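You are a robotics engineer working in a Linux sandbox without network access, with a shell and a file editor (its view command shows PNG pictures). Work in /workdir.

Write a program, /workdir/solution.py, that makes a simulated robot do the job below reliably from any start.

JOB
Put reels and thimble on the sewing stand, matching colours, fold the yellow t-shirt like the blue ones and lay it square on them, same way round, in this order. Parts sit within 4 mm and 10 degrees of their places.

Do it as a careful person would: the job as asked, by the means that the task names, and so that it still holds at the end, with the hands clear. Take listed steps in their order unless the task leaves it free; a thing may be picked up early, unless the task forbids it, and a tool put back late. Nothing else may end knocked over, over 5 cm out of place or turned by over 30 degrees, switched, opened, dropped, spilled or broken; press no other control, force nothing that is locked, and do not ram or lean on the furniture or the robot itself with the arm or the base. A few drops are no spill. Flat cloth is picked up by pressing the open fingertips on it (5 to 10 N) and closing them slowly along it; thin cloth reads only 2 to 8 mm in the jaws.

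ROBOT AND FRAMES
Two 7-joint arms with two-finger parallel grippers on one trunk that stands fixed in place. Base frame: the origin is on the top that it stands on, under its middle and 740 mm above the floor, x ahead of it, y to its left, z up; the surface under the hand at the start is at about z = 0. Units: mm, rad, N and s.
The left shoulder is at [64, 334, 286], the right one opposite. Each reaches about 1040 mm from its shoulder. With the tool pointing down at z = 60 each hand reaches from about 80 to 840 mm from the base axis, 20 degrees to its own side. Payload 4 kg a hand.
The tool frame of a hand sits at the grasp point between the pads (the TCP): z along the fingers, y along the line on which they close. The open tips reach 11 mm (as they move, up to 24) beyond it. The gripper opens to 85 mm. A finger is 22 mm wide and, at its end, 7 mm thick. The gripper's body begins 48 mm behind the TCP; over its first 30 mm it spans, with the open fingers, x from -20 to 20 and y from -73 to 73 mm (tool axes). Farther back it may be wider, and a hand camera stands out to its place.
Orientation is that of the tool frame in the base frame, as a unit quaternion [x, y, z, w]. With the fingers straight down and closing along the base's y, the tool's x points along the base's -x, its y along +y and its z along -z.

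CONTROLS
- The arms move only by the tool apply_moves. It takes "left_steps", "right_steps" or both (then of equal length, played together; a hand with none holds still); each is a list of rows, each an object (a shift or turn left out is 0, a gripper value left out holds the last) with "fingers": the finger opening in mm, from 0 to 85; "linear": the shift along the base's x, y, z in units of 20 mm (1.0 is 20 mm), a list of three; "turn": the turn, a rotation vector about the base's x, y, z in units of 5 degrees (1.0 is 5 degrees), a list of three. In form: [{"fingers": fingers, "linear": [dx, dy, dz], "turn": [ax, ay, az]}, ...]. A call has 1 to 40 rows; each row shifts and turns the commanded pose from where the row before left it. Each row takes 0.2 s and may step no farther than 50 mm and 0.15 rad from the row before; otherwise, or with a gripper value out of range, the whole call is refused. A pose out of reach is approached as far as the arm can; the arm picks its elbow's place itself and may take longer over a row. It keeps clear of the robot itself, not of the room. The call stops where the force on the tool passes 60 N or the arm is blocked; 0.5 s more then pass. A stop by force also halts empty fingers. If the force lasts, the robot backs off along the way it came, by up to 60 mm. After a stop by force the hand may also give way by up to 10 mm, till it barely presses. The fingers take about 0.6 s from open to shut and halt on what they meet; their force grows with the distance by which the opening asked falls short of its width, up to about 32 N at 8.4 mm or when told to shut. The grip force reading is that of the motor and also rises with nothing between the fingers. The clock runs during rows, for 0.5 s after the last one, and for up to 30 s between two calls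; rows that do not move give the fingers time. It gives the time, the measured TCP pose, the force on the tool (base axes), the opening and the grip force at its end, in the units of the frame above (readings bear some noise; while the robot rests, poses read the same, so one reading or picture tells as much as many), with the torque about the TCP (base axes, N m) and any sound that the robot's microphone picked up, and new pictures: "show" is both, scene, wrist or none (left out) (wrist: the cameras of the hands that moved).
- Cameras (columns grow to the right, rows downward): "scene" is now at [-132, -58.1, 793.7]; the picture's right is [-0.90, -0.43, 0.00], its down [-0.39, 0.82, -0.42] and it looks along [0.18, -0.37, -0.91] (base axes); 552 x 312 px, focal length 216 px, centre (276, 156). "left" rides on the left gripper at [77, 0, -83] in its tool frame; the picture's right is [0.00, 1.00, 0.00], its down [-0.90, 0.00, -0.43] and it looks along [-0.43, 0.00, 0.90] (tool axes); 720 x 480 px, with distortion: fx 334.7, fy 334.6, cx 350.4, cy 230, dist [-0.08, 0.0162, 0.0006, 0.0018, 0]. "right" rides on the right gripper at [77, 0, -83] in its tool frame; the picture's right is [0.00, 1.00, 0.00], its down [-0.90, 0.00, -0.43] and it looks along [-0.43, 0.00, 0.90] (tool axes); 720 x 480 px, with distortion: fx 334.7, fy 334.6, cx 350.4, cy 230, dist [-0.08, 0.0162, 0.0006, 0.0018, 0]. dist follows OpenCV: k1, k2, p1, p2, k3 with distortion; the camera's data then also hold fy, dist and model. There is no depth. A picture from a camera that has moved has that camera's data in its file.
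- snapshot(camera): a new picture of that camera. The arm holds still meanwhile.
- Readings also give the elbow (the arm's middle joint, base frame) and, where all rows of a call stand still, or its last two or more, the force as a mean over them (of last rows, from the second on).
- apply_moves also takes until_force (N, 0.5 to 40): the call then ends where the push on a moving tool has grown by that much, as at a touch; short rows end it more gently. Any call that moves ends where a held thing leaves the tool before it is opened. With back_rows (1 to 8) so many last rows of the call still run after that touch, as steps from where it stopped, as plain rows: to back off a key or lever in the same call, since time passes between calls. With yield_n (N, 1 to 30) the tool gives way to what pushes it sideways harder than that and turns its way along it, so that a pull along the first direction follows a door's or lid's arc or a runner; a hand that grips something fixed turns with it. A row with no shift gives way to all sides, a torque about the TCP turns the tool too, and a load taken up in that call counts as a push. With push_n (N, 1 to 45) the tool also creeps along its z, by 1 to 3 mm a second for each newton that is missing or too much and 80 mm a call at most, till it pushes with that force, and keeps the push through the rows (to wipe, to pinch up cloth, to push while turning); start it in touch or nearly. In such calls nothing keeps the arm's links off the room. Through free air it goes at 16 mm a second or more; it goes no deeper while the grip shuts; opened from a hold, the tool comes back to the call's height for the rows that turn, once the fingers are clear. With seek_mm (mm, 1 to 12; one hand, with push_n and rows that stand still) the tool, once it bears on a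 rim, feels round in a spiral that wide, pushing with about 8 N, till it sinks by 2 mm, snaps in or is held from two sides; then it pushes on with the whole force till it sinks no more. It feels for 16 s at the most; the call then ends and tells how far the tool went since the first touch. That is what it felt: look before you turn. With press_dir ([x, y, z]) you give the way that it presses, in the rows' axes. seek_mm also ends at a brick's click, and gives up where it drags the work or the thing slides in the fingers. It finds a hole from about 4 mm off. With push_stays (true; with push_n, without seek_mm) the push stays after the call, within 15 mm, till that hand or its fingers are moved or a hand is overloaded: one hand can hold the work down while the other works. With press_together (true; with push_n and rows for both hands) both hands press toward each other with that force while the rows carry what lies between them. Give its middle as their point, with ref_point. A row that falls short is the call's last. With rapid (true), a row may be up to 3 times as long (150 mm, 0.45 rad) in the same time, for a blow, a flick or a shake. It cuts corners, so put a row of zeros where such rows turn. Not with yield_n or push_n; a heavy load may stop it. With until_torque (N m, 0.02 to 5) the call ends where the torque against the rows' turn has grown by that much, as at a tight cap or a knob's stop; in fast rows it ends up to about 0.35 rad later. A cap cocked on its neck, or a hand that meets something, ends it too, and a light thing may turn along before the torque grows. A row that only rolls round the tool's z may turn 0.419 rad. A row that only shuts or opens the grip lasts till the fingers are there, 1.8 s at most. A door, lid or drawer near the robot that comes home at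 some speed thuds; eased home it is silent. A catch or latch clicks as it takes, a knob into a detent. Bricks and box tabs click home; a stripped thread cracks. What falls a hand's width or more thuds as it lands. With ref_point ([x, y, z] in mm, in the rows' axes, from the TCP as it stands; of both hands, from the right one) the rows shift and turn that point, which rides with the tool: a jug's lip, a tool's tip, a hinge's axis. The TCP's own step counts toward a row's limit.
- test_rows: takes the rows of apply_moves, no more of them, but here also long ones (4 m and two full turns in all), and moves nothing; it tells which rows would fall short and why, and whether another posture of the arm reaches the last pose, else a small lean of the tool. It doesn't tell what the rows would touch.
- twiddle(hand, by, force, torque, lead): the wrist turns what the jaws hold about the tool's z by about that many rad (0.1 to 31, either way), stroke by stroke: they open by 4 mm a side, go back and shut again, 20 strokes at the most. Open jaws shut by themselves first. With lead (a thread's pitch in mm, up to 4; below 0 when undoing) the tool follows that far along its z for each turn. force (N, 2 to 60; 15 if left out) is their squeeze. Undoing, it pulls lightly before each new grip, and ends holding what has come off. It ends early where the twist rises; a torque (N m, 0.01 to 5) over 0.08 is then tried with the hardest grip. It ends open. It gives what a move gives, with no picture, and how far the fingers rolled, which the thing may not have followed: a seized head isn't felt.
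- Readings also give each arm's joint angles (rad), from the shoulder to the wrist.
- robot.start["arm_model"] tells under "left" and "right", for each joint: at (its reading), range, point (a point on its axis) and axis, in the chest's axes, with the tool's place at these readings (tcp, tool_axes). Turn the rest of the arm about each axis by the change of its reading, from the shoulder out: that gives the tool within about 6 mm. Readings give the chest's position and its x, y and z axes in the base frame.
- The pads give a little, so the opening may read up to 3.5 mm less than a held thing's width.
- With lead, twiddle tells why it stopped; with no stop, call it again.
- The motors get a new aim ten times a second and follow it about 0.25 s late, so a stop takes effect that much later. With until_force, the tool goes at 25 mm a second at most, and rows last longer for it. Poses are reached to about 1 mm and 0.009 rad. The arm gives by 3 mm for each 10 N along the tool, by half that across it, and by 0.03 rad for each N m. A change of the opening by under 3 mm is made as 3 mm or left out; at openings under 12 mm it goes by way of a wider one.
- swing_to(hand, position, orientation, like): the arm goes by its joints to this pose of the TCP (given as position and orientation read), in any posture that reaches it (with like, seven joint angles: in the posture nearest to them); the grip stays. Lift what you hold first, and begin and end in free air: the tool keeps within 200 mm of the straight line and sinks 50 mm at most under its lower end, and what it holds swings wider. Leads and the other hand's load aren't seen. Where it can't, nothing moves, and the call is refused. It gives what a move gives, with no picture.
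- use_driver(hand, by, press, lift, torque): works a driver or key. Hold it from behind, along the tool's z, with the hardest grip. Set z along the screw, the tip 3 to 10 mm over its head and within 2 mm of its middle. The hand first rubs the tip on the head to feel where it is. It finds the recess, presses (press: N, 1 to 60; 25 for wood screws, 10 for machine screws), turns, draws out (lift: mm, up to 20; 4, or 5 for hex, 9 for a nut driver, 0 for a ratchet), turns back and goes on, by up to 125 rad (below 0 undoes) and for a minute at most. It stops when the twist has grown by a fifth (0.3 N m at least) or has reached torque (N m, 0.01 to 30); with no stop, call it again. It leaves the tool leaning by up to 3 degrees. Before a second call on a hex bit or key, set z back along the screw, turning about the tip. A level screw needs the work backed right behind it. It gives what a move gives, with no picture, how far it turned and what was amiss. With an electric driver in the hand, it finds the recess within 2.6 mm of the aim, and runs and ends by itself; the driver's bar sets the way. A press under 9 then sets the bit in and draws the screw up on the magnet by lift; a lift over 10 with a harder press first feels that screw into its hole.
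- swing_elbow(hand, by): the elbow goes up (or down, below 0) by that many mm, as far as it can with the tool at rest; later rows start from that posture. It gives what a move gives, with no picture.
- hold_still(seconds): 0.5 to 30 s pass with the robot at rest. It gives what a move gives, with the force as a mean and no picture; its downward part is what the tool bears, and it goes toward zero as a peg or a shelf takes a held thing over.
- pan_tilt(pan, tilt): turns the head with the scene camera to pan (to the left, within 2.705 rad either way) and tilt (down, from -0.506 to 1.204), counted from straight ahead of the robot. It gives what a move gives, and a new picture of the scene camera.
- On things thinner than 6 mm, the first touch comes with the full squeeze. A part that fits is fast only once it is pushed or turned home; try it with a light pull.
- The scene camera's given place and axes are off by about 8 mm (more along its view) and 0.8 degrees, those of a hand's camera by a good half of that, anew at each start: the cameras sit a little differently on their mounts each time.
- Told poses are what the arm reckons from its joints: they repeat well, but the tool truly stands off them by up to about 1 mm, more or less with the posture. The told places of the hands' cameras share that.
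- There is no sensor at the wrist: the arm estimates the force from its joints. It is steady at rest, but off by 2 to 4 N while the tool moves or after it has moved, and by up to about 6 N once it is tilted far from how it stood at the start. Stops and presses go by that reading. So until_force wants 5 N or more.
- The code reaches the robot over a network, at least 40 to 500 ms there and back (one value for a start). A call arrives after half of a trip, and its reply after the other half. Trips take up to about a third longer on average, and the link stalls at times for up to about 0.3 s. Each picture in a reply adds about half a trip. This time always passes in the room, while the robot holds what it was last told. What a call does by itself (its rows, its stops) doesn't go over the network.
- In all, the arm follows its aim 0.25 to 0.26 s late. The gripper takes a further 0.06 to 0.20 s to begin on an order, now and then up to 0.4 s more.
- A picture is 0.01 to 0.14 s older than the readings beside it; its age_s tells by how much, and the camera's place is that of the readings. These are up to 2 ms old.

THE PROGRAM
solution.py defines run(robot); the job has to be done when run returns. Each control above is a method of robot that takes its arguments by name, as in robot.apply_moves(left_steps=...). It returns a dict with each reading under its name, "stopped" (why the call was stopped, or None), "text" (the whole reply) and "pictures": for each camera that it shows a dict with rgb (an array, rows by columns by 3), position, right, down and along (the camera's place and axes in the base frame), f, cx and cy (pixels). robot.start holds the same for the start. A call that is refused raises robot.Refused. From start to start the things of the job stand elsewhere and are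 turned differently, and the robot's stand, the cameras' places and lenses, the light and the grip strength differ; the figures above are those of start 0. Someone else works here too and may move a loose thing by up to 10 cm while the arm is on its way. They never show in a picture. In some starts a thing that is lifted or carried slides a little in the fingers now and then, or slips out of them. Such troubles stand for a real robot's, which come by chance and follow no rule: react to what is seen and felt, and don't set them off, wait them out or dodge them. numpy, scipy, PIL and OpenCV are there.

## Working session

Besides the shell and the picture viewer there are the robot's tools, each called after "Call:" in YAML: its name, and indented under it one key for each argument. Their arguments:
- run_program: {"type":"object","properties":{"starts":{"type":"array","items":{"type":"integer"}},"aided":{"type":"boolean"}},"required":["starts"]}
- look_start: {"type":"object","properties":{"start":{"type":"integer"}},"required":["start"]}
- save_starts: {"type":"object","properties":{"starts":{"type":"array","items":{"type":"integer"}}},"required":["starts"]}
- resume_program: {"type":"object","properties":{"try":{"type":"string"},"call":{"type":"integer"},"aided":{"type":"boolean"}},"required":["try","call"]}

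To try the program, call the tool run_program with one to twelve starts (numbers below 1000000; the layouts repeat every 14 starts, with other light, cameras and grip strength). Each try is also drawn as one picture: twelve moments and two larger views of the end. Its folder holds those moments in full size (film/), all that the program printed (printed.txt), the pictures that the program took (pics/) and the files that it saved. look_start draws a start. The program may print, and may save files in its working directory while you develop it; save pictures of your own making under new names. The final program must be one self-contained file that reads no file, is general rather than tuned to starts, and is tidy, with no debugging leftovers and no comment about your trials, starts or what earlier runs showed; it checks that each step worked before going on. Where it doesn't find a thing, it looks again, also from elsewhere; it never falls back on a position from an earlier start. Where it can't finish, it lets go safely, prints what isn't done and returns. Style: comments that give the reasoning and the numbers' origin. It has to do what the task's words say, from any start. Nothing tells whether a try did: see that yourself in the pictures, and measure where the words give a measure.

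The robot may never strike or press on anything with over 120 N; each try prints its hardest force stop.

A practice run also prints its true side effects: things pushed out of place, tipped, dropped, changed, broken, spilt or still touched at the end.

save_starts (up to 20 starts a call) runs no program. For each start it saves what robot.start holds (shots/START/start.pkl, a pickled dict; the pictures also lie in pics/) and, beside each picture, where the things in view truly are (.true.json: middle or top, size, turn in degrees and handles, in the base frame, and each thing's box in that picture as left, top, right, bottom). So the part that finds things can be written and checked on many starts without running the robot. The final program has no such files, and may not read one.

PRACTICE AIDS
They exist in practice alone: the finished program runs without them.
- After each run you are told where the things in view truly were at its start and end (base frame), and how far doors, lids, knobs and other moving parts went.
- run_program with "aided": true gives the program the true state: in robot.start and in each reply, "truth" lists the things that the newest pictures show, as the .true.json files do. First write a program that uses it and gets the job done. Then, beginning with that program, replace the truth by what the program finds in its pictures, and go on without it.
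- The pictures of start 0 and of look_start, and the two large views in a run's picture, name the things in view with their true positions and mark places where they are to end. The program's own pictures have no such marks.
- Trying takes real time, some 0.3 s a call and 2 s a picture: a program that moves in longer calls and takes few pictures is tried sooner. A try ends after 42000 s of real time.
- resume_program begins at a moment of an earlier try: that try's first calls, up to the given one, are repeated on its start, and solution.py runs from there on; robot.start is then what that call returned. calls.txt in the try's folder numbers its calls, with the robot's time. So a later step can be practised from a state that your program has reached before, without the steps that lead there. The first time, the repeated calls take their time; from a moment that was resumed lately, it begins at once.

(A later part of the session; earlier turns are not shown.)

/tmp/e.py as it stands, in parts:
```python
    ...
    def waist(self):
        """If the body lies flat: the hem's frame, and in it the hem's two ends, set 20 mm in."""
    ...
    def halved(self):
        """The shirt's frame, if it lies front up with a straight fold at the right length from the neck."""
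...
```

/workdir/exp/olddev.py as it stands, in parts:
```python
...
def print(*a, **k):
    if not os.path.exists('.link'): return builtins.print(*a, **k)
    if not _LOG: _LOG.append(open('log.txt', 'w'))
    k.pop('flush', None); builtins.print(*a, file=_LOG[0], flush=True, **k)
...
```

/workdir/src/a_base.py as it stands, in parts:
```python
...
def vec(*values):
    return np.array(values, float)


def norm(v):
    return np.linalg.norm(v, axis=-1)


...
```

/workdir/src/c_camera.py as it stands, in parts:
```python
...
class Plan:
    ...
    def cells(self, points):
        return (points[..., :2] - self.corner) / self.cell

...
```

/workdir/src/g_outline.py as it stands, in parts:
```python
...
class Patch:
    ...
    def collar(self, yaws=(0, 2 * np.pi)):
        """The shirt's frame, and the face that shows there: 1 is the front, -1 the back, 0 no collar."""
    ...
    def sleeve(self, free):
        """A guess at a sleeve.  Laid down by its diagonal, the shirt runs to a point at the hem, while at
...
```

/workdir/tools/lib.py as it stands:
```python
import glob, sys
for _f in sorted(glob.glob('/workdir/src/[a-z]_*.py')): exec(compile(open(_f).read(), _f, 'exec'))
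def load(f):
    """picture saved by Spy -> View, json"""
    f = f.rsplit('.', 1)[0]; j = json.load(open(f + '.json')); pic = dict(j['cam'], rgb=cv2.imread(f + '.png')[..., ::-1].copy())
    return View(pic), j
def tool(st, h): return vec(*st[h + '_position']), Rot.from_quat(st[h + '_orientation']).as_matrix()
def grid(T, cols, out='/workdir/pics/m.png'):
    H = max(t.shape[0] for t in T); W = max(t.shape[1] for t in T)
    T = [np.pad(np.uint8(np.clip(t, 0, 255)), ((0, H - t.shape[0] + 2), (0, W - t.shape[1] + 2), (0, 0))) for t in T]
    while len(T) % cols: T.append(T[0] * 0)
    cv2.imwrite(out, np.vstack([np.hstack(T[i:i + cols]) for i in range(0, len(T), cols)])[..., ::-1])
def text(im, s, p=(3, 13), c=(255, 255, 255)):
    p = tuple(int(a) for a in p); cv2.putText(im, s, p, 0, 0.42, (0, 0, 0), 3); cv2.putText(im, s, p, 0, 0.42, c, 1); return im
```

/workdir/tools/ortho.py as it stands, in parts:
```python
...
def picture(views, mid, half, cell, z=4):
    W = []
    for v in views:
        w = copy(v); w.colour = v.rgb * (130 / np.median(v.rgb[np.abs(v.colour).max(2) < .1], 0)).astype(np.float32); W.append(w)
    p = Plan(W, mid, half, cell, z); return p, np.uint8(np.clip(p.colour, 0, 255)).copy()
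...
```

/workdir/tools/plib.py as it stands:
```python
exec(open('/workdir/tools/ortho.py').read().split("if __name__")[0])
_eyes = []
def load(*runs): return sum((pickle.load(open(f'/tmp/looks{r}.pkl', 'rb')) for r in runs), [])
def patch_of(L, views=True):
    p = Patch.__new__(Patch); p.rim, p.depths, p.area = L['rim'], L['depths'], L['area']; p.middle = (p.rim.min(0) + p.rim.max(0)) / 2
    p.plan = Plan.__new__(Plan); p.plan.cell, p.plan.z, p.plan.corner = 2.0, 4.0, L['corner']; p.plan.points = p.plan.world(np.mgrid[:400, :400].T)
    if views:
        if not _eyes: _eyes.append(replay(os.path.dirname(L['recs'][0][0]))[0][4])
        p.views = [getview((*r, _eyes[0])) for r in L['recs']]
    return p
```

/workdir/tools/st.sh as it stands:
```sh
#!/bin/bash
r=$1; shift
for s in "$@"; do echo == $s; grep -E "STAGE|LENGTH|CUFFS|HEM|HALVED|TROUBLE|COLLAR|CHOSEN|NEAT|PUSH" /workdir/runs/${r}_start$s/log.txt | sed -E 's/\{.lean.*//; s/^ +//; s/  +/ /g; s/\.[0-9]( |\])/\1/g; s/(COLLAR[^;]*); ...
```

```bash
cd /workdir && COLS=7 CELL=2.3 HALF=260,290 python3 tools/ortho.py 022 spread,flatten,halve,after 14 17 18 19 21 25 29 && bash tools/st.sh 022 14 17 18 19 21 25 29
```

```text
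== 14
TROUBLE the red part is not where it was
grab 321 
spread 1090 |LENGTH 515|COLLAR [ 298 -413 231] 1.72 0.040|HALVED 230 0.766 2 |HEM [ 350 -320 78. ] 0.31 88588.0
flatten 2012 |CUFFS 1 {'left': [204, -59], 'right': [-197, -68]}
spread 2112 |LENGTH 509|COLLAR [ 116 -467. 94] 0.68 0.004|HEM [ 429 -316 87] 0.88 108420.0
halve 3013 |CHOSEN 8 [-1 -1] [ 432 -272 0]|COLLAR [ 245 -333 106] 0.66 0.003|HEM [ 443 -275 102. ] 0.55 73088.0
spread 3794 |LENGTH 320|LENGTH 471|LENGTH 541|COLLAR [ 365 -415 232] 1.88 0.002
flatten 4633 |CUFFS -1 {'left': [-196, -70], 'right': [184, -77]}|CHOSEN 1 -0.68|
== 17
STAGE grab 413 
spread 1418 |LENGTH 499|COLLAR [ 348 -155 331] 1.79 0.001
flatten 2319 |CUFFS -1 {'left': [-178, -75], 'right': [202, -73]}|CHOSEN 0 1.08|LENGTH 463|COLLAR [ 300 -539 117] 0.57 0.015|HEM [ 470 -225 126] 0.81 107648.0
halve 3075 |CHOSEN 5 [-1 -1] [ 481 -351 0. ]|COLLAR [ 324 -511 159. ] 0.67 0.004|HEM [ 437 -337 111] 0.26 65324.0
spread 3808 |LENGTH 445|LENGTH 557|COLLAR [ 414 -251 321] 1.55 -0.001
flatten 4438 |CUFFS -1 {'left': [-196, -75], 'right': [201, -69]}|CHOSEN 0 0.91|LENGTH 432|COLLAR [ 147 -258 112] 0.66 -0.001|HEM [ 503 -252 118. ] 0.67 111336.0
halve 4730 |CHOSEN 5 [-1 -1] [ 481 -351 0. ]|
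== 18
TROUBLE the stand is not where it was
grab 324 
spread 1449 |LENGTH 423|LENGTH 453|LENGTH 471|COLLAR [ 140 -219. 25] 0.71 -0.004|HEM [ 382. -354 77] 0.24 73164.0
spread 3410 |LENGTH 525|COLLAR [ 381 -258 315] 0.63 -0.001|HEM [ 371 -414 63] 0.28 68368.0
spread 4042 |LENGTH 481|LENGTH 491|
== 19
TROUBLE stopped in row 8 (left hand): the held thing left the tool; the commanded pose is now the measured one|TROUBLE the right hand did not get where it should|TROUBLE the white part is not where it was
push 466 |PUSH left 74 [ 0 -1. -0. ] [np.float64(0.0), np.float64(0.02), np.float64(0.02), np.float64(0.02), np.float64(
grab 494 
spread 1144 |LENGTH 505|COLLAR [ 122 -153 100] 0.89 -0.016
flatten 2003 |CUFFS -1 {'left': [-201, -43], 'right': [210, -70]}
spread 2074 |LENGTH 489|COLLAR [ 130 -336 107] 0.68 -0.008|HEM [ 407 -155 95] 0.86 110240.0
halve 3000 |CHOSEN 36 [1 1] [342 -1 0. ]|TROUBLE the right hand did not get where it should
grab 4078 
spread 4362 |LENGTH 473|
== 21
TROUBLE the blue part is not where it was
grab 305 
spread 1444 |LENGTH 414|LENGTH 399|LENGTH 477|COLLAR [106 318 81] 0.58 0.015|HEM [252 159 56] 0.27 80264.0
spread 3824 |LENGTH 484|LENGTH 484|LENGTH 487|COLLAR [ 79 236 80] 0.64 0.002|HEM [243 446 139] 0.36 77164.0|
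== 25
TROUBLE stopped in row 3 (right hand): the held thing left the tool; the commanded pose is now the measured on
grab 340 
spread 1213 |LENGTH 557|COLLAR [ 263 -507 232] 1.75 0.039|HALVED 194 0.796 4 |HEM [ 326 -410 83. ] 0 75660.0
flatten 2081 |CUFFS 1 {'left': [157, -7], 'right': [-201, -67]}
spread 2161 |LENGTH 488|COLLAR [ 112 -434 96] 0.71 0.001|HEM [ 426 -294 88] 0.89 106120.0
halve 3169 |CHOSEN 26 [-1 -1] [ 357 -347 0. ]|COLLAR [ 157 -341 87] 1.21 0.046|HALVED 211 0.022 3 
finish 3707 |CHOSEN 6 [ 1 -1] [ 278 -265 -1] [217 175 -1]|NEAT {'edges': 0.44, 'size': 0.37, 'sticking out': 0.8, 'corners': -0.3, 'collar': 0.4}
push 4326 |
== 29
STAGE grab 229 
spread 1876 |LENGTH 496|COLLAR [ 316 -114 311] 1.61 0.002
flatten 2812 |CUFFS -1 {'left': [-152, -66], 'right': [194, -72]}|CHOSEN 0 0.7|LENGTH 415|COLLAR [ 106 -245. 92] 0.64 -0.010|HEM [ 417 -310 97] 0.66 101492.0
spread 3566 |LENGTH 555|COLLAR [ 300 -134. 305] 1.49 0.005
flatten 4008 |CUFFS -1 {'left': [-194, -66], 'right': [193, -77]}|CHOSEN 0 0.59|LENGTH 436|COLLAR [ 93 -373 103] 0.64 0.002|HEM [ 412 -304 95] 0.68 100424.0
spread 4427 |LENGTH 534|COLLAR [ 306 -152 310] 1.84 0.003
flatten 4793 |CUFFS -1 {'left': [-199, -59], 'right': [197, -70]}|CHOSEN 0 0.67|
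```

View /workdir/pics/m.png

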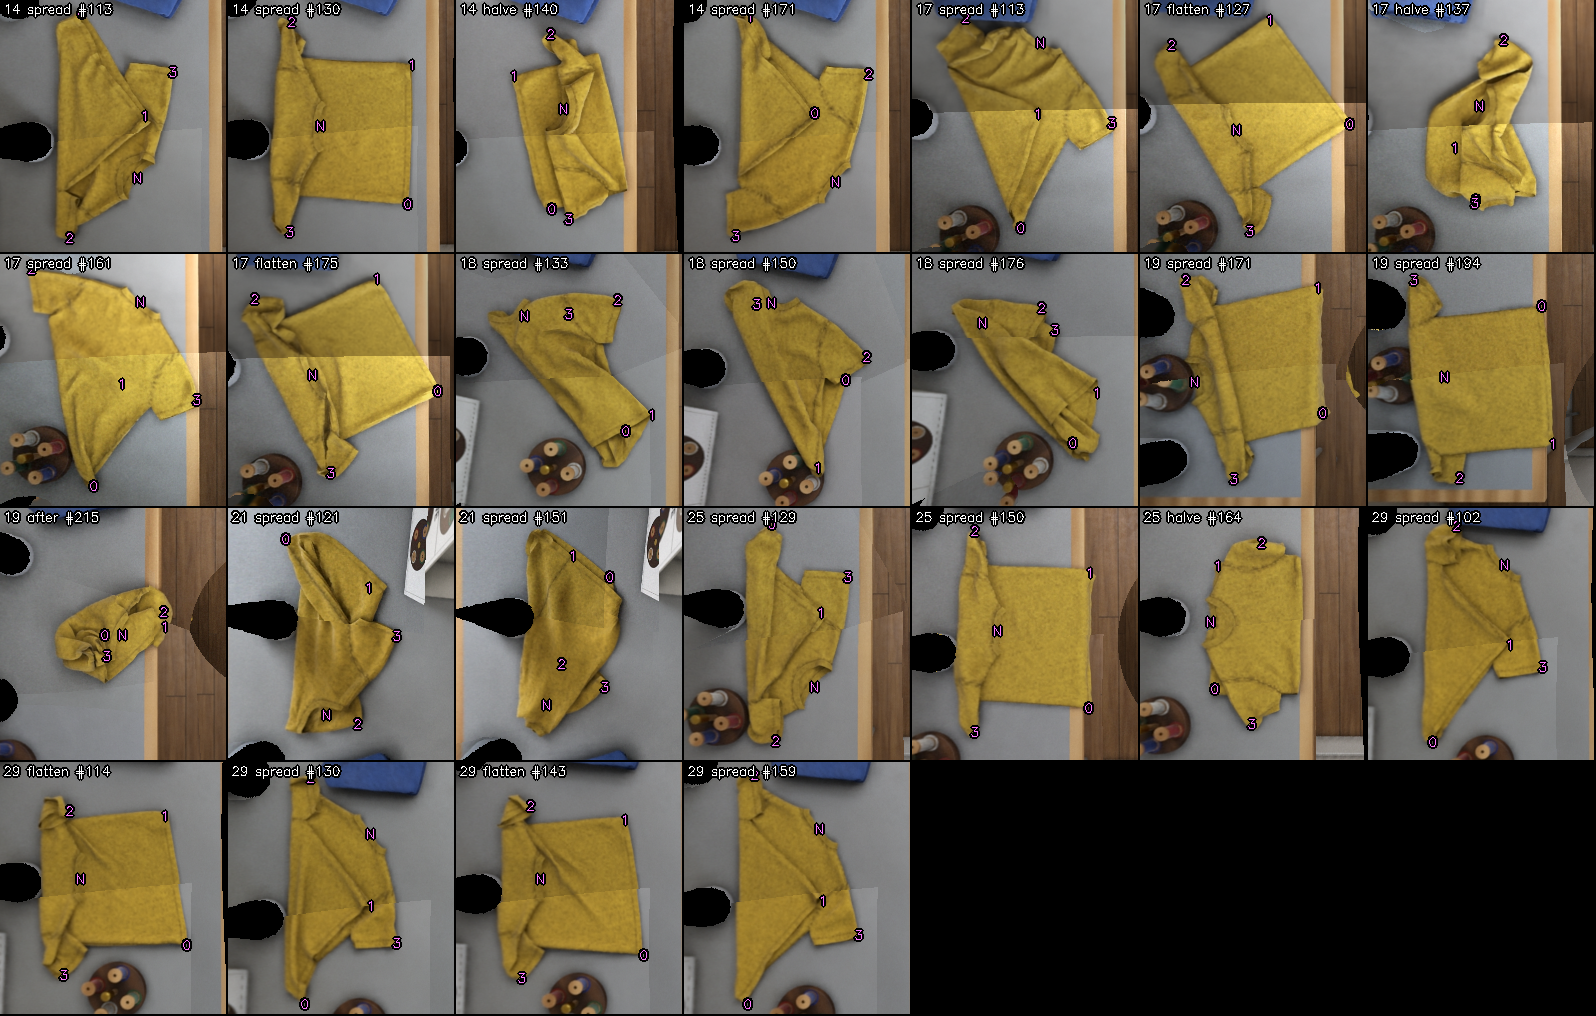

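```bash
cd /workdir && cat > /tmp/s1.py <<'EOF'
import sys
exec(open('/workdir/tools/plib.py').read())
log = lambda *a: None
out = []
for L in load('019', '020', '021', '022'):
    if L['area'] < 55000: continue
    p = patch_of(L)
    pose, face = p.collar(); w = p.waist(); hv = p.halved()
    L['face'], L['w'], L['hv'], L['pose'] = face, w, hv, pose; out.append(L)
pickle.dump(out, open('/tmp/looksall.pkl', 'wb'))
EOF
time python3 /tmp/s1.py; cat > /tmp/s2.py <<'EOF'
exec(open('/workdir/tools/plib.py').read())
T = []; hit = []
for L in load('all'):
    if L['face'] or L['w'] or L['hv'] is not None or ' sp ' not in L['name']: continue
    p = patch_of(L); g = p.sleeve(lambda P: P[:, 0] < L['brink'] - 28); d = norm(L['truth'][2:4, :2] - g[:2]).min(); hit.append(d < 95)
    pl, im = picture(p.views, p.middle, vec(210, 290), 2.7); im = im[::-1].copy(); px = lambda P: np.int32(pl.cells(np.asarray(P)) * (1, -1) + (0, len(im) - 1))
    cv2.circle(im, tuple(px(g)), 4, (0, 0, 255), -1)
    for k, c in zip('0123N', L['truth']): text(im, k, px(c) + (-4, 4), (255, 120, 255))
    T.append(text(im, L['name']))
print(len(hit), sum(hit)); grid(T, 10)
EOF
python3 /tmp/s2.py
```

```text
Still running in the background as job /tmp/bash_jobs.1000/b03bf6352dce (pid 7797).
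```

```bash
cat /tmp/bash_jobs.1000/b03bf6352dce/stdout /tmp/bash_jobs.1000/b03bf6352dce/stderr
```

```text
45 32

real	13m31.521s
user	13m32.892s
sys	0m2.491s
```

View /workdir/pics/m.png

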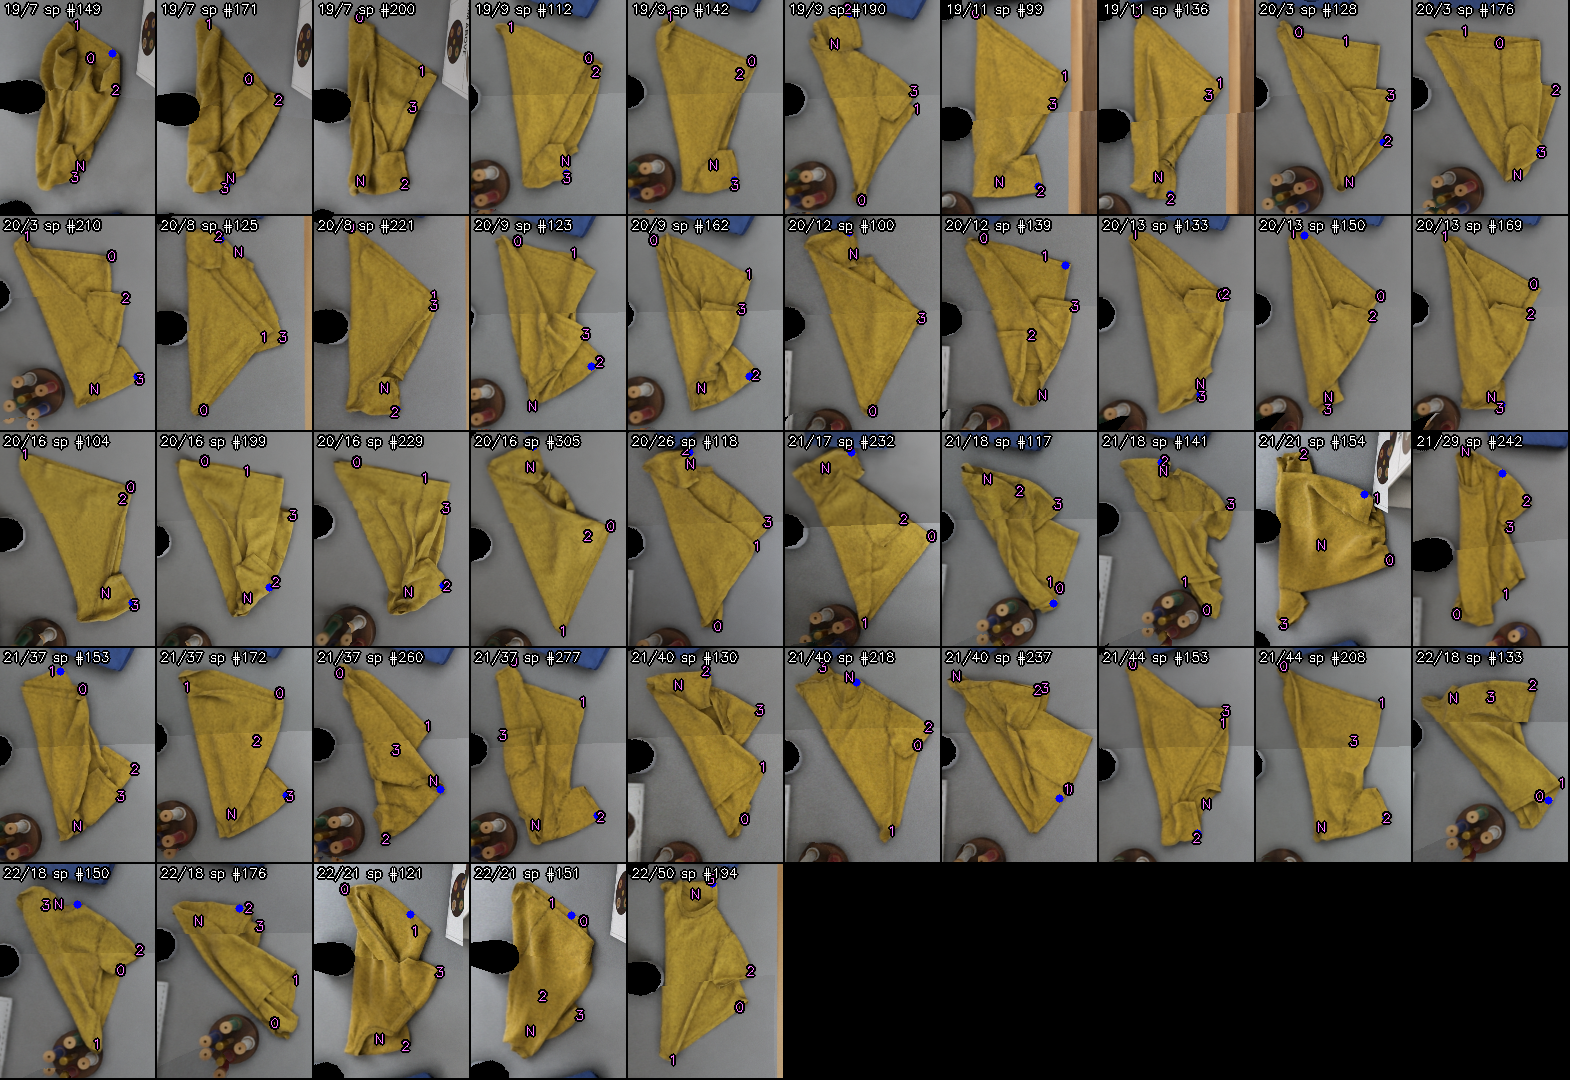

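```bash
cd /workdir && cat tools/sub.py && diff old/src_020/i_shirt.py src/i_shirt.py | head -150; cat tools/dryc.py; cat /tmp/dry2.sh; grep -n "ARMS" tools/fake.py
```

```text
def sub(path, old, new):
    path = path if path.startswith(('/', 'tools', 'exp')) else 'src/' + path + '.py'
    s = open(path).read()
    assert s.count(old) == 1, (path, s.count(old), old[:80])
    open(path, 'w').write(s.replace(old, new))
def between(path, first, last, new):
    """replace from `first` up to (not including) `last`; last=None: to the end"""
    path = path if path.startswith(('/', 'tools', 'exp')) else 'src/' + path + '.py'
    s = open(path).read()
    assert s.count(first) == 1, (path, s.count(first), first)
    a = s.index(first); b = len(s) if last is None else s.index(last, a + 1)
    open(path, 'w').write(s[:a] + new + s[b:])
5c5
< PRM = dict(lean=0.4, along=4, open=36, half=82, end=[(20, 78, 0.5), (60, 52, 1)], mid=33, drag=40, slack=2, top=30, mode='G', peak=(-100, 195, 0), last=22)
---
> PRM = dict(lean=0.0, open=36, half=80, slack=2, mid=33, last=22, hem=218, out=205, least=1.5)
17c17,18
<         self.spots, self.pile, self.lane = scene.cloth, None, None
---
>         self.spots, self.pile, self.home, self.lane = scene.cloth, None, None, None
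>         self.stale = 0      # grows with each stage and mishap since the shirt was last taken up as a heap
30,31c31,33
<     def view_pile(self, spot, kind, z):
<         return Patch([self.scene.look_at(at(spot, z), 0.0, 400, aims=(0.2, 0.2))], spot, kind, z)
---
>     def view_pile(self, spot, kind):
>         z = PILE_HEIGHT + (14 if kind == YELLOW else -4)    # where the top shirt's rounded sides are widest
>         return Patch([self.scene.look_at(at(spot, z), 0.0, 430, aims=(0.27, 0.27))], spot, kind, z)
33c35,36
<     def find_pile(self):
---
>     def find_pile(self, kind=BLUE):
>         """Measures the pile's pose from the outline of its top shirt."""
36,37c39,40
<             patch = self.view_pile(spot, BLUE, PILE_HEIGHT - 4)
<             pose, score = patch.matches(lambda poses, slack: patch.fit(FOLDED, poses, slack), 4)[0]
---
>             patch = self.view_pile(spot, kind)
>             pose, score = patch.matches(lambda poses, slack: patch.fit(FOLDED, poses, slack), 14 if kind == YELLOW else 4)[0]
61a65,103
>     # ---- the pile
> 
>     def push(self, goal, kind):
>         """Slides the pile till its middle is near a goal.  Two fingertips on the lower shirt's side keep it square."""
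>         body = self.body
>         for _ in range(5):
>             middle, axes = placed((0, -FOLD_LENGTH / 2, 0), self.pile), turn(UP, self.pile[2]).T[:2]
>             ways = axes @ (goal - middle)
>             k = np.abs(ways).argmax()
>             length, along = abs(ways[k]), np.sign(ways[k]) * axes[k]
>             if length < 28:
>                 return
>             # The fingers lean so that they stay clear of a shirt on top; their corners are 10 mm ahead then.
>             touch = middle - ((FOLD_HALF, FOLD_LENGTH / 2)[k] + 12) * along
>             keys = [Key(at(touch + d * along, z), leaning(bearing(along), 0.55), 85, (25, 2, 25), finger_reach(85), z > 20)
>                     for d, z in ((-30, 130), (-30, 9), (length, 9), (length - 30, 9), (length - 30, 130))]
>             body.room.things.pop("pile", None)
>             hand = min(HANDS, key=lambda h: sum(body.posture(h, key)[1] for key in keys))
>             log('   PUSH', hand, round(length), along, [round(body.posture(hand, key)[1], 2) for key in keys])
>             body.make_way(hand, keys)
>             body.travel(hand, keys[0])
>             self.spots["pile"] = middle + length * along
>             try:
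>                 body.move({hand: keys[1:]}, step=14)
>             finally:
>                 self.find_pile(kind)
>         raise Trouble("the pile does not slide as it should")
> 
>     def prepare(self):
>         """Finds the pile.  One that lies beyond an arm's foot is out of the other arm's reach (88 cm, with the
>         fingers leaning by 45 degrees at its far side), so for the time of the work it is slid to the front of that foot."""
>         self.find_pile()
>         if self.home is None:
>             self.home = self.spots["pile"]
>         near, far = sorted((at(arm.shoulder) for arm in self.body.arm.values()), key=lambda foot: norm(foot - self.home))
>         if norm(far - self.home) > 880 or (abs(self.home[1]) > abs(near[1]) and self.home[0] < near[0] + 130):
>             self.push(near + 255 * toward(np.sign(near[1]) * np.pi / 4), BLUE)
>         self.find_lane()
> 
74c116,117
<         return (self.scene.table.inside(points) > 8) & (self.body.room.gap(points) > 28)
---
>         gap = self.body.room.gap
>         return (self.scene.table.inside(points) > -8) & (gap(points) > 28) & (gap(points + 90 * UP) > 50)
151,152c194,196
<             path = [Line(0, y, z, -np.pi / 2, pair.line().half - 12) for y, z in ((-380, 355), (-270, 230), (0, height), (0, min(height, 68)))]
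<             sites = (pair.sites(path, [(-335, 160, 0), (-120, 160, 0), (-60, 215, 15), (10, 250, 25)], 0.9) if cuffs
---
>             way = ((-380 - 20 * cuffs, 355 + 20 * cuffs), (-270 - 15 * cuffs, 230 + 15 * cuffs), (0, height), (0, min(height, 68)))
>             path = [Line(0, y, z, -np.pi / 2, pair.line().half - 12) for y, z in way]
>             sites = (pair.sites(path, [(-350, 160, 0), (-130, 160, 0), (-70, 215, 15), (10, 240, 25)], 0.9) if cuffs
154c198
<             options += [(cost + height / 20, lines) for cost, lines in sites]
---
>             options += [(cost + height / 20, laid_out(path, site)) for cost, site in sites]
164,167c208,213
<         """Hung from its cuffs and drawn in, the shirt lies flat; front up, if its right cuff is in the right hand."""
<         pair = self.pair
<         cuffs = {h: cuff for h in HANDS if (cuff := patch.cuff(pose, face * SIDE[h], self.free)) is not None}
<         if not cuffs:
---
>         """Hung from its sleeves and drawn in, the shirt lies flat; front up, if its right sleeve is in the right hand."""
>         def cuffs(out):
>             return {h: cuff for h in HANDS if (cuff := patch.cuff(pose, face * SIDE[h] * out, self.free)) is not None}
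> 
>         pair, holds, fold = self.pair, cuffs(PRM['out']), None
>         if not holds:
169,171c215,219
<         take = line_through(*cuffs.values()) if len(cuffs) == 2 else None
<         log('   CUFFS', cuffs, take and round(take.angle, 2))
<         if not take or abs(take.angle) > 1.7 or take.half < 150:
---
>         log('   CUFFS', face, {h: np.int_(seen_from(p, pose))[:2].tolist() for h, p in holds.items()})
>         if len(holds) == 2 and abs((take := line_through(*holds.values())).angle) < 2.2:
>             cost, *fold = pair.plan([(vec(*take), np.array([self.aloft(take.half - 5)]))], patch.middle, 6 + 2 * self.stale, twist=0)
>             log('   CHOSEN', round(cost, 1), round(take.angle, 2))
>         if not fold:
173,174c221,222
<             return self.spread_from(cuffs.items())
<         take, lines = pair.choose([(0, vec(*take), np.array([self.aloft(take.half - 5)]), 0)], patch.middle)
---
>             return self.spread_from(cuffs(290).items())
>         pair.yaws = fold[0]
176,177c224,225
<         self.body.move(pair.keys(pair.route(take, patch.middle, lines[0])))
<         return self.draw_in(cuffs=True) if self.stretch() > 370 else self.spread("left")
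---
>         self.body.move(pair.keys(pair.route(take, patch.middle, fold[2][0])))
>         return self.draw_in(cuffs=True) if self.stretch() > 300 else self.spread("left")
181,190c229,231
<     def halve(self, pose, spots):
<         """Lifts the flat shirt across its middle and lays it down with the hem half under the collar half."""
<         order = 1 if np.sin(pose[2]) < 0 else -1
<         take = laid_out([line_through(*spots[::order])], pose)[0]
<         path = [Line(0, y, z, order * np.pi / 2, take[4] - PRM['slack'])
<                 for y, z in ((HEM_PART + 45 + PRM['drag'], HEM_PART + 25), (HEM_PART - 25, HEM_PART - 40), (0, 22))]
<         shape = [(-12, 160, 0), (60, 215, 10), (180, 175, 0), (HEM_PART, 100, 0)]
<         middle = placed((0, HEM_PART, 0), pose)
<         take, lines = self.pair.choose([(cost, take, lines, np.pi / 2) for cost, lines in self.pair.sites(path, shape)], middle)
<         self.pair.take(take, PRM['mid'])
---
>     def fold(self, middle, opening, least, yaws, take, lines):
>         self.pair.yaws = yaws
>         self.pair.take(Line(*take), opening, least)
194,201c235,257
<     def tuck(self, patch, pose, z, sides, starts):
<         """Pinches the halved shirt, which lies at height z, along the easier of the side folds, and lays it
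<         on the pile with that side under.  Tells which side it was."""
<         half, options, middle = PRM['half'], [], placed((0, -110, 0), pose)
<         for side, order, rank in combinations(sides, (1, -1), range(len(starts))):
<             way = [*starts[int(rank)], (-40, 135, 0), *PRM['end'], (half, PRM['last'], 1)]
<             top, bottom = patch.span(pose, side * half)
<             target = pose if z else vec(*placed((0, -(bottom + FOLD_LENGTH) / 2, 0), self.pile)[:2], self.pile[2])
---
>     def halve(self, pose, corners):
>         """Lifts the flat shirt across its middle and lays it down with the hem half under the collar half."""
>         order, hem = 1 if np.sin(pose[2]) < 0 else -1, PRM['hem']
>         take = laid_out([line_through(*(corners + hem * Y)[::order])], pose)[0]
>         path = [Line(0, y, z, order * np.pi / 2, take[4] - PRM['slack']) for y, z in ((hem + 85, hem + 25), (hem - 25, hem - 40), (0, 22))]
>         middle, best = placed((0, hem, 0), pose), (np.inf,)
>         for cost, site in sorted(self.pair.sites(path, [(-12, 160, 0), (60, 215, 10), (180, 175, 0), (hem, 100, 0)]), key=lambda option: option[0]):
>             effort, *fold = self.pair.plan([(take, laid_out(path, site))], middle, best[0] - cost)
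"""dry run of the cloth moves with a made-up shirt"""
exec(open('/workdir/tools/lib.py').read()); exec(open('/workdir/tools/fake.py').read()); exec(open('/workdir/tools/wdraw.py').read())
W = pickle.load(open('/workdir/tools/worlds.pkl', 'rb')); T = []
if not os.environ.get('LOG'): log = lambda *a: None
PRM.update(eval(os.environ.get('PRM', '{}')))
class P2:
    def __init__(s, views, middle, kind, *a): s.points = END[0] + ring(3)
    def depth(s, p): return p[:, 0] * 0 + 40
    def inner(s, d): return s.points
    def span(s, pose, x): return [-7], [-205]
    def flaws(s, *a): return {'a': 0}
    rim = np.zeros((3, 3))
    middle = np.zeros(3)
Patch = P2; END = [0]
FULL = np.vstack([mirrored((52, 11), (150, -39), (245, -99), (205, -165)), [(160, -171, 0), (155, -209, 0), (-155, -209, 0), (-160, -171, 0)]])
for arg in sys.argv[1:]:
    s, v = map(int, arg.split(':')); w = W[s]; f = Fake(s); t0 = time.time()
    rp = f.reply; f.reply = lambda text='': dict(rp(text), pictures={} if os.environ.get('LOG') == '2' else {h: None for h in HANDS})
    sc = Scene.__new__(Scene); b = sc.body = Body(f); sc.eyes = Eyes.__new__(Eyes); sc.eyes.view = lambda *a: None
    sc.table = tb = Table.__new__(Table); tb.edges, tb.walls, tb.middle = w['edges'], w['walls'], at(w['edges'].mean(0))
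    b.room.low, b.room.high = tb.walls; b.room.things = dict(w['things']); f.room = b.room
    b.room.things['stand'] = [(*w['things']['stand'][0][:2], 72, 90)]
    sc.survey(); f.t = 0; f.bad = []
    if os.environ.get('LOG'):
        cl = b.call
        def call(c, **k):
            r = cl(c, **k); who = [x.name for x in traceback.extract_stack() if x.name not in ('call', 'play', 'move', 'shift', 'grip', 'travel', 'raise_elbow')][-1]
            print(c[:5], who, len(k.get('left_steps', k.get('right_steps', []))), round(f.t), *[f'{np.int_(b.position(h)).tolist()} {np.round(b.joints(h), 1).tolist()}'.replace(', ', ',') for h in HANDS], r['text'][6:].replace('\n', ' ')); return r
        b.call = call
    sc.cloth = {'shirt': np.mean(w['things']['shirt'], 0)}; F = Folding(sc)
    F.note_pile(w['pile'].copy()); heap = F.roughly('shirt'); im, px = draw_world(dict(w, things=b.room.things))
    def poly(P, c): cv2.polylines(im, [np.int32([px(p) for p in P])], True, c)
    LAY = []; lay = F.pair.lay; F.pair.lay = lambda r, L: (LAY.append(L), lay(r, L))
    tr = F.trail
    def trail(hand, length): END[0] = F.lane - SIDE[hand] * (20 if length < 400 else 220) * Y; return tr(hand, length)
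    F.trail = trail
    def stretch():
        b.move(F.pair.keys([F.aloft(252 if not LAY else 208)])); return 500
    F.stretch = stretch
    def stage(n):
        print(' ', n, round(f.t), *f.bad, end=';'); f.bad = []
    print(arg, end='')
    try:
        sc.look_at(at(placed((0, -103, 0), F.pile), 42), 0, 400, aims=(.2, .2)); F.find_pile = lambda *a: F.note_pile(F.pile + at(F.spots['pile'] - placed((0, -FOLD_LENGTH / 2, 0), F.pile))); F.prepare(); stage('out'); sc.overlook(heap); poly([F.lane + 230 * Y, F.lane - 230 * Y], (0, 0, 0)); END[0] = heap
        h = F.grab(P2(0, 0, 0)); stage('grab'); F.spread(h); stage('spread')
        L = LAY[-1]; u = unit(at(L[-1] - L[0])); sd = (1, -1)[v % 2]; vv = np.cross(UP, u) * sd; m = at(L[-1]); cut = 0.8 * (L[-2][2] - 25)
        poly([m + 255 * vv, m - 255 * vv, m - 110 * vv - (280 - cut) * u, m + 90 * vv - (220 - cut) * u], (255, 255, 0))
        neck = m + 95 * vv - (205 - cut) * u; pose = vec(*neck[:2], bearing(-0.79 * u + 0.61 * vv) - np.pi / 2); p = P2(0, 0, 0); p.middle = m - 120 * u
        p.cuff = lambda pose, out, free: placed((np.clip(out, -243, 243) * .98, -76, 0), pose); n = len(LAY)
        sc.overlook(F.spots['shirt']); F.flatten(p, pose, 1 if np.sin(pose[2]) > 0 else -1); stage('flatten'); poly(placed(FULL, pose), (0, 255, 255))
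        L = LAY[-1]; u = unit(at(L[-1] - L[0])); pose = vec(*(at(L[-1]) - (330 - 0.8 * (L[-2][2] - 25)) * u)[:2], bearing(u) - np.pi / 2); poly(placed(SKIRT, pose), (0, 128, 255))
        sc.overlook(F.spots['shirt']); F.halve(pose, np.array([(-138, 0, 0), (138, 0, 0)], float)); stage('halve')
        L = LAY[-1]; u = unit(at(L[0] - L[-1])); pose = vec(*(at(L[-1]) + 201 * u)[:2], bearing(u) - np.pi / 2); poly(placed(FULL, pose), (255, 0, 255))
        sc.overlook(F.spots['shirt']); F.neat(); F.finish(p, pose); stage('finish'); F.neat(); F.push(F.home, YELLOW); stage('out'); L = LAY[-1]
        for h, c in zip(HANDS, ((255, 0, 0), (0, 255, 0))): cv2.circle(im, px(ends(L[-1], h)), 4, c, -1)
    except Trouble as e: stage('TROUBLE ' + str(e))
    print(' cpu', round(time.time() - t0)); T.append(text(im[:, 60:], arg))
grid(T, 5 if len(T) != 12 else 4)
cd /workdir; a=("$@"); n=$(( (${#a[@]} + 1) / 2 ))
(LOG=1 python3 tools/dryc.py "${a[@]:0:n}" > /tmp/d1.txt 2>&1; cp pics/m.png /tmp/d1.png) & 
(sed 's#^grid(T, \(.*\))$#grid(T, 5, "/tmp/d2.png")#' tools/dryc.py > /tmp/dryc2.py; LOG=1 python3 /tmp/dryc2.py "${a[@]:n}" > /tmp/d2.txt 2>&1); wait
cat /tmp/d1.txt /tmp/d2.txt | python3 -c "
import sys,re
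for l in sys.stdin:
    m = re.match(r'(\d+:\d)', l)
    if m: print('\n'+m.group(1), end=' ')
    if 'CHOSEN' in l: print('C'+l.split('CHOSEN')[1].strip(), end=' ')
    if 'SITE' in l: print('S'+l.split(']',1)[1].split('0.    0. ]')[0].replace('  ',' ').strip(), end=' ')
    m = re.match(r'\s+((grab|spread|flatten|out|halve|finish|TROUBLE)[^;]*);', l)
    if m: print('|', m.group(1), end=' ')
    if 'Error' in l: print(l)
"
51:        if gap < 0: text += f'\nARMS {gap:.0f} {gw}'
```

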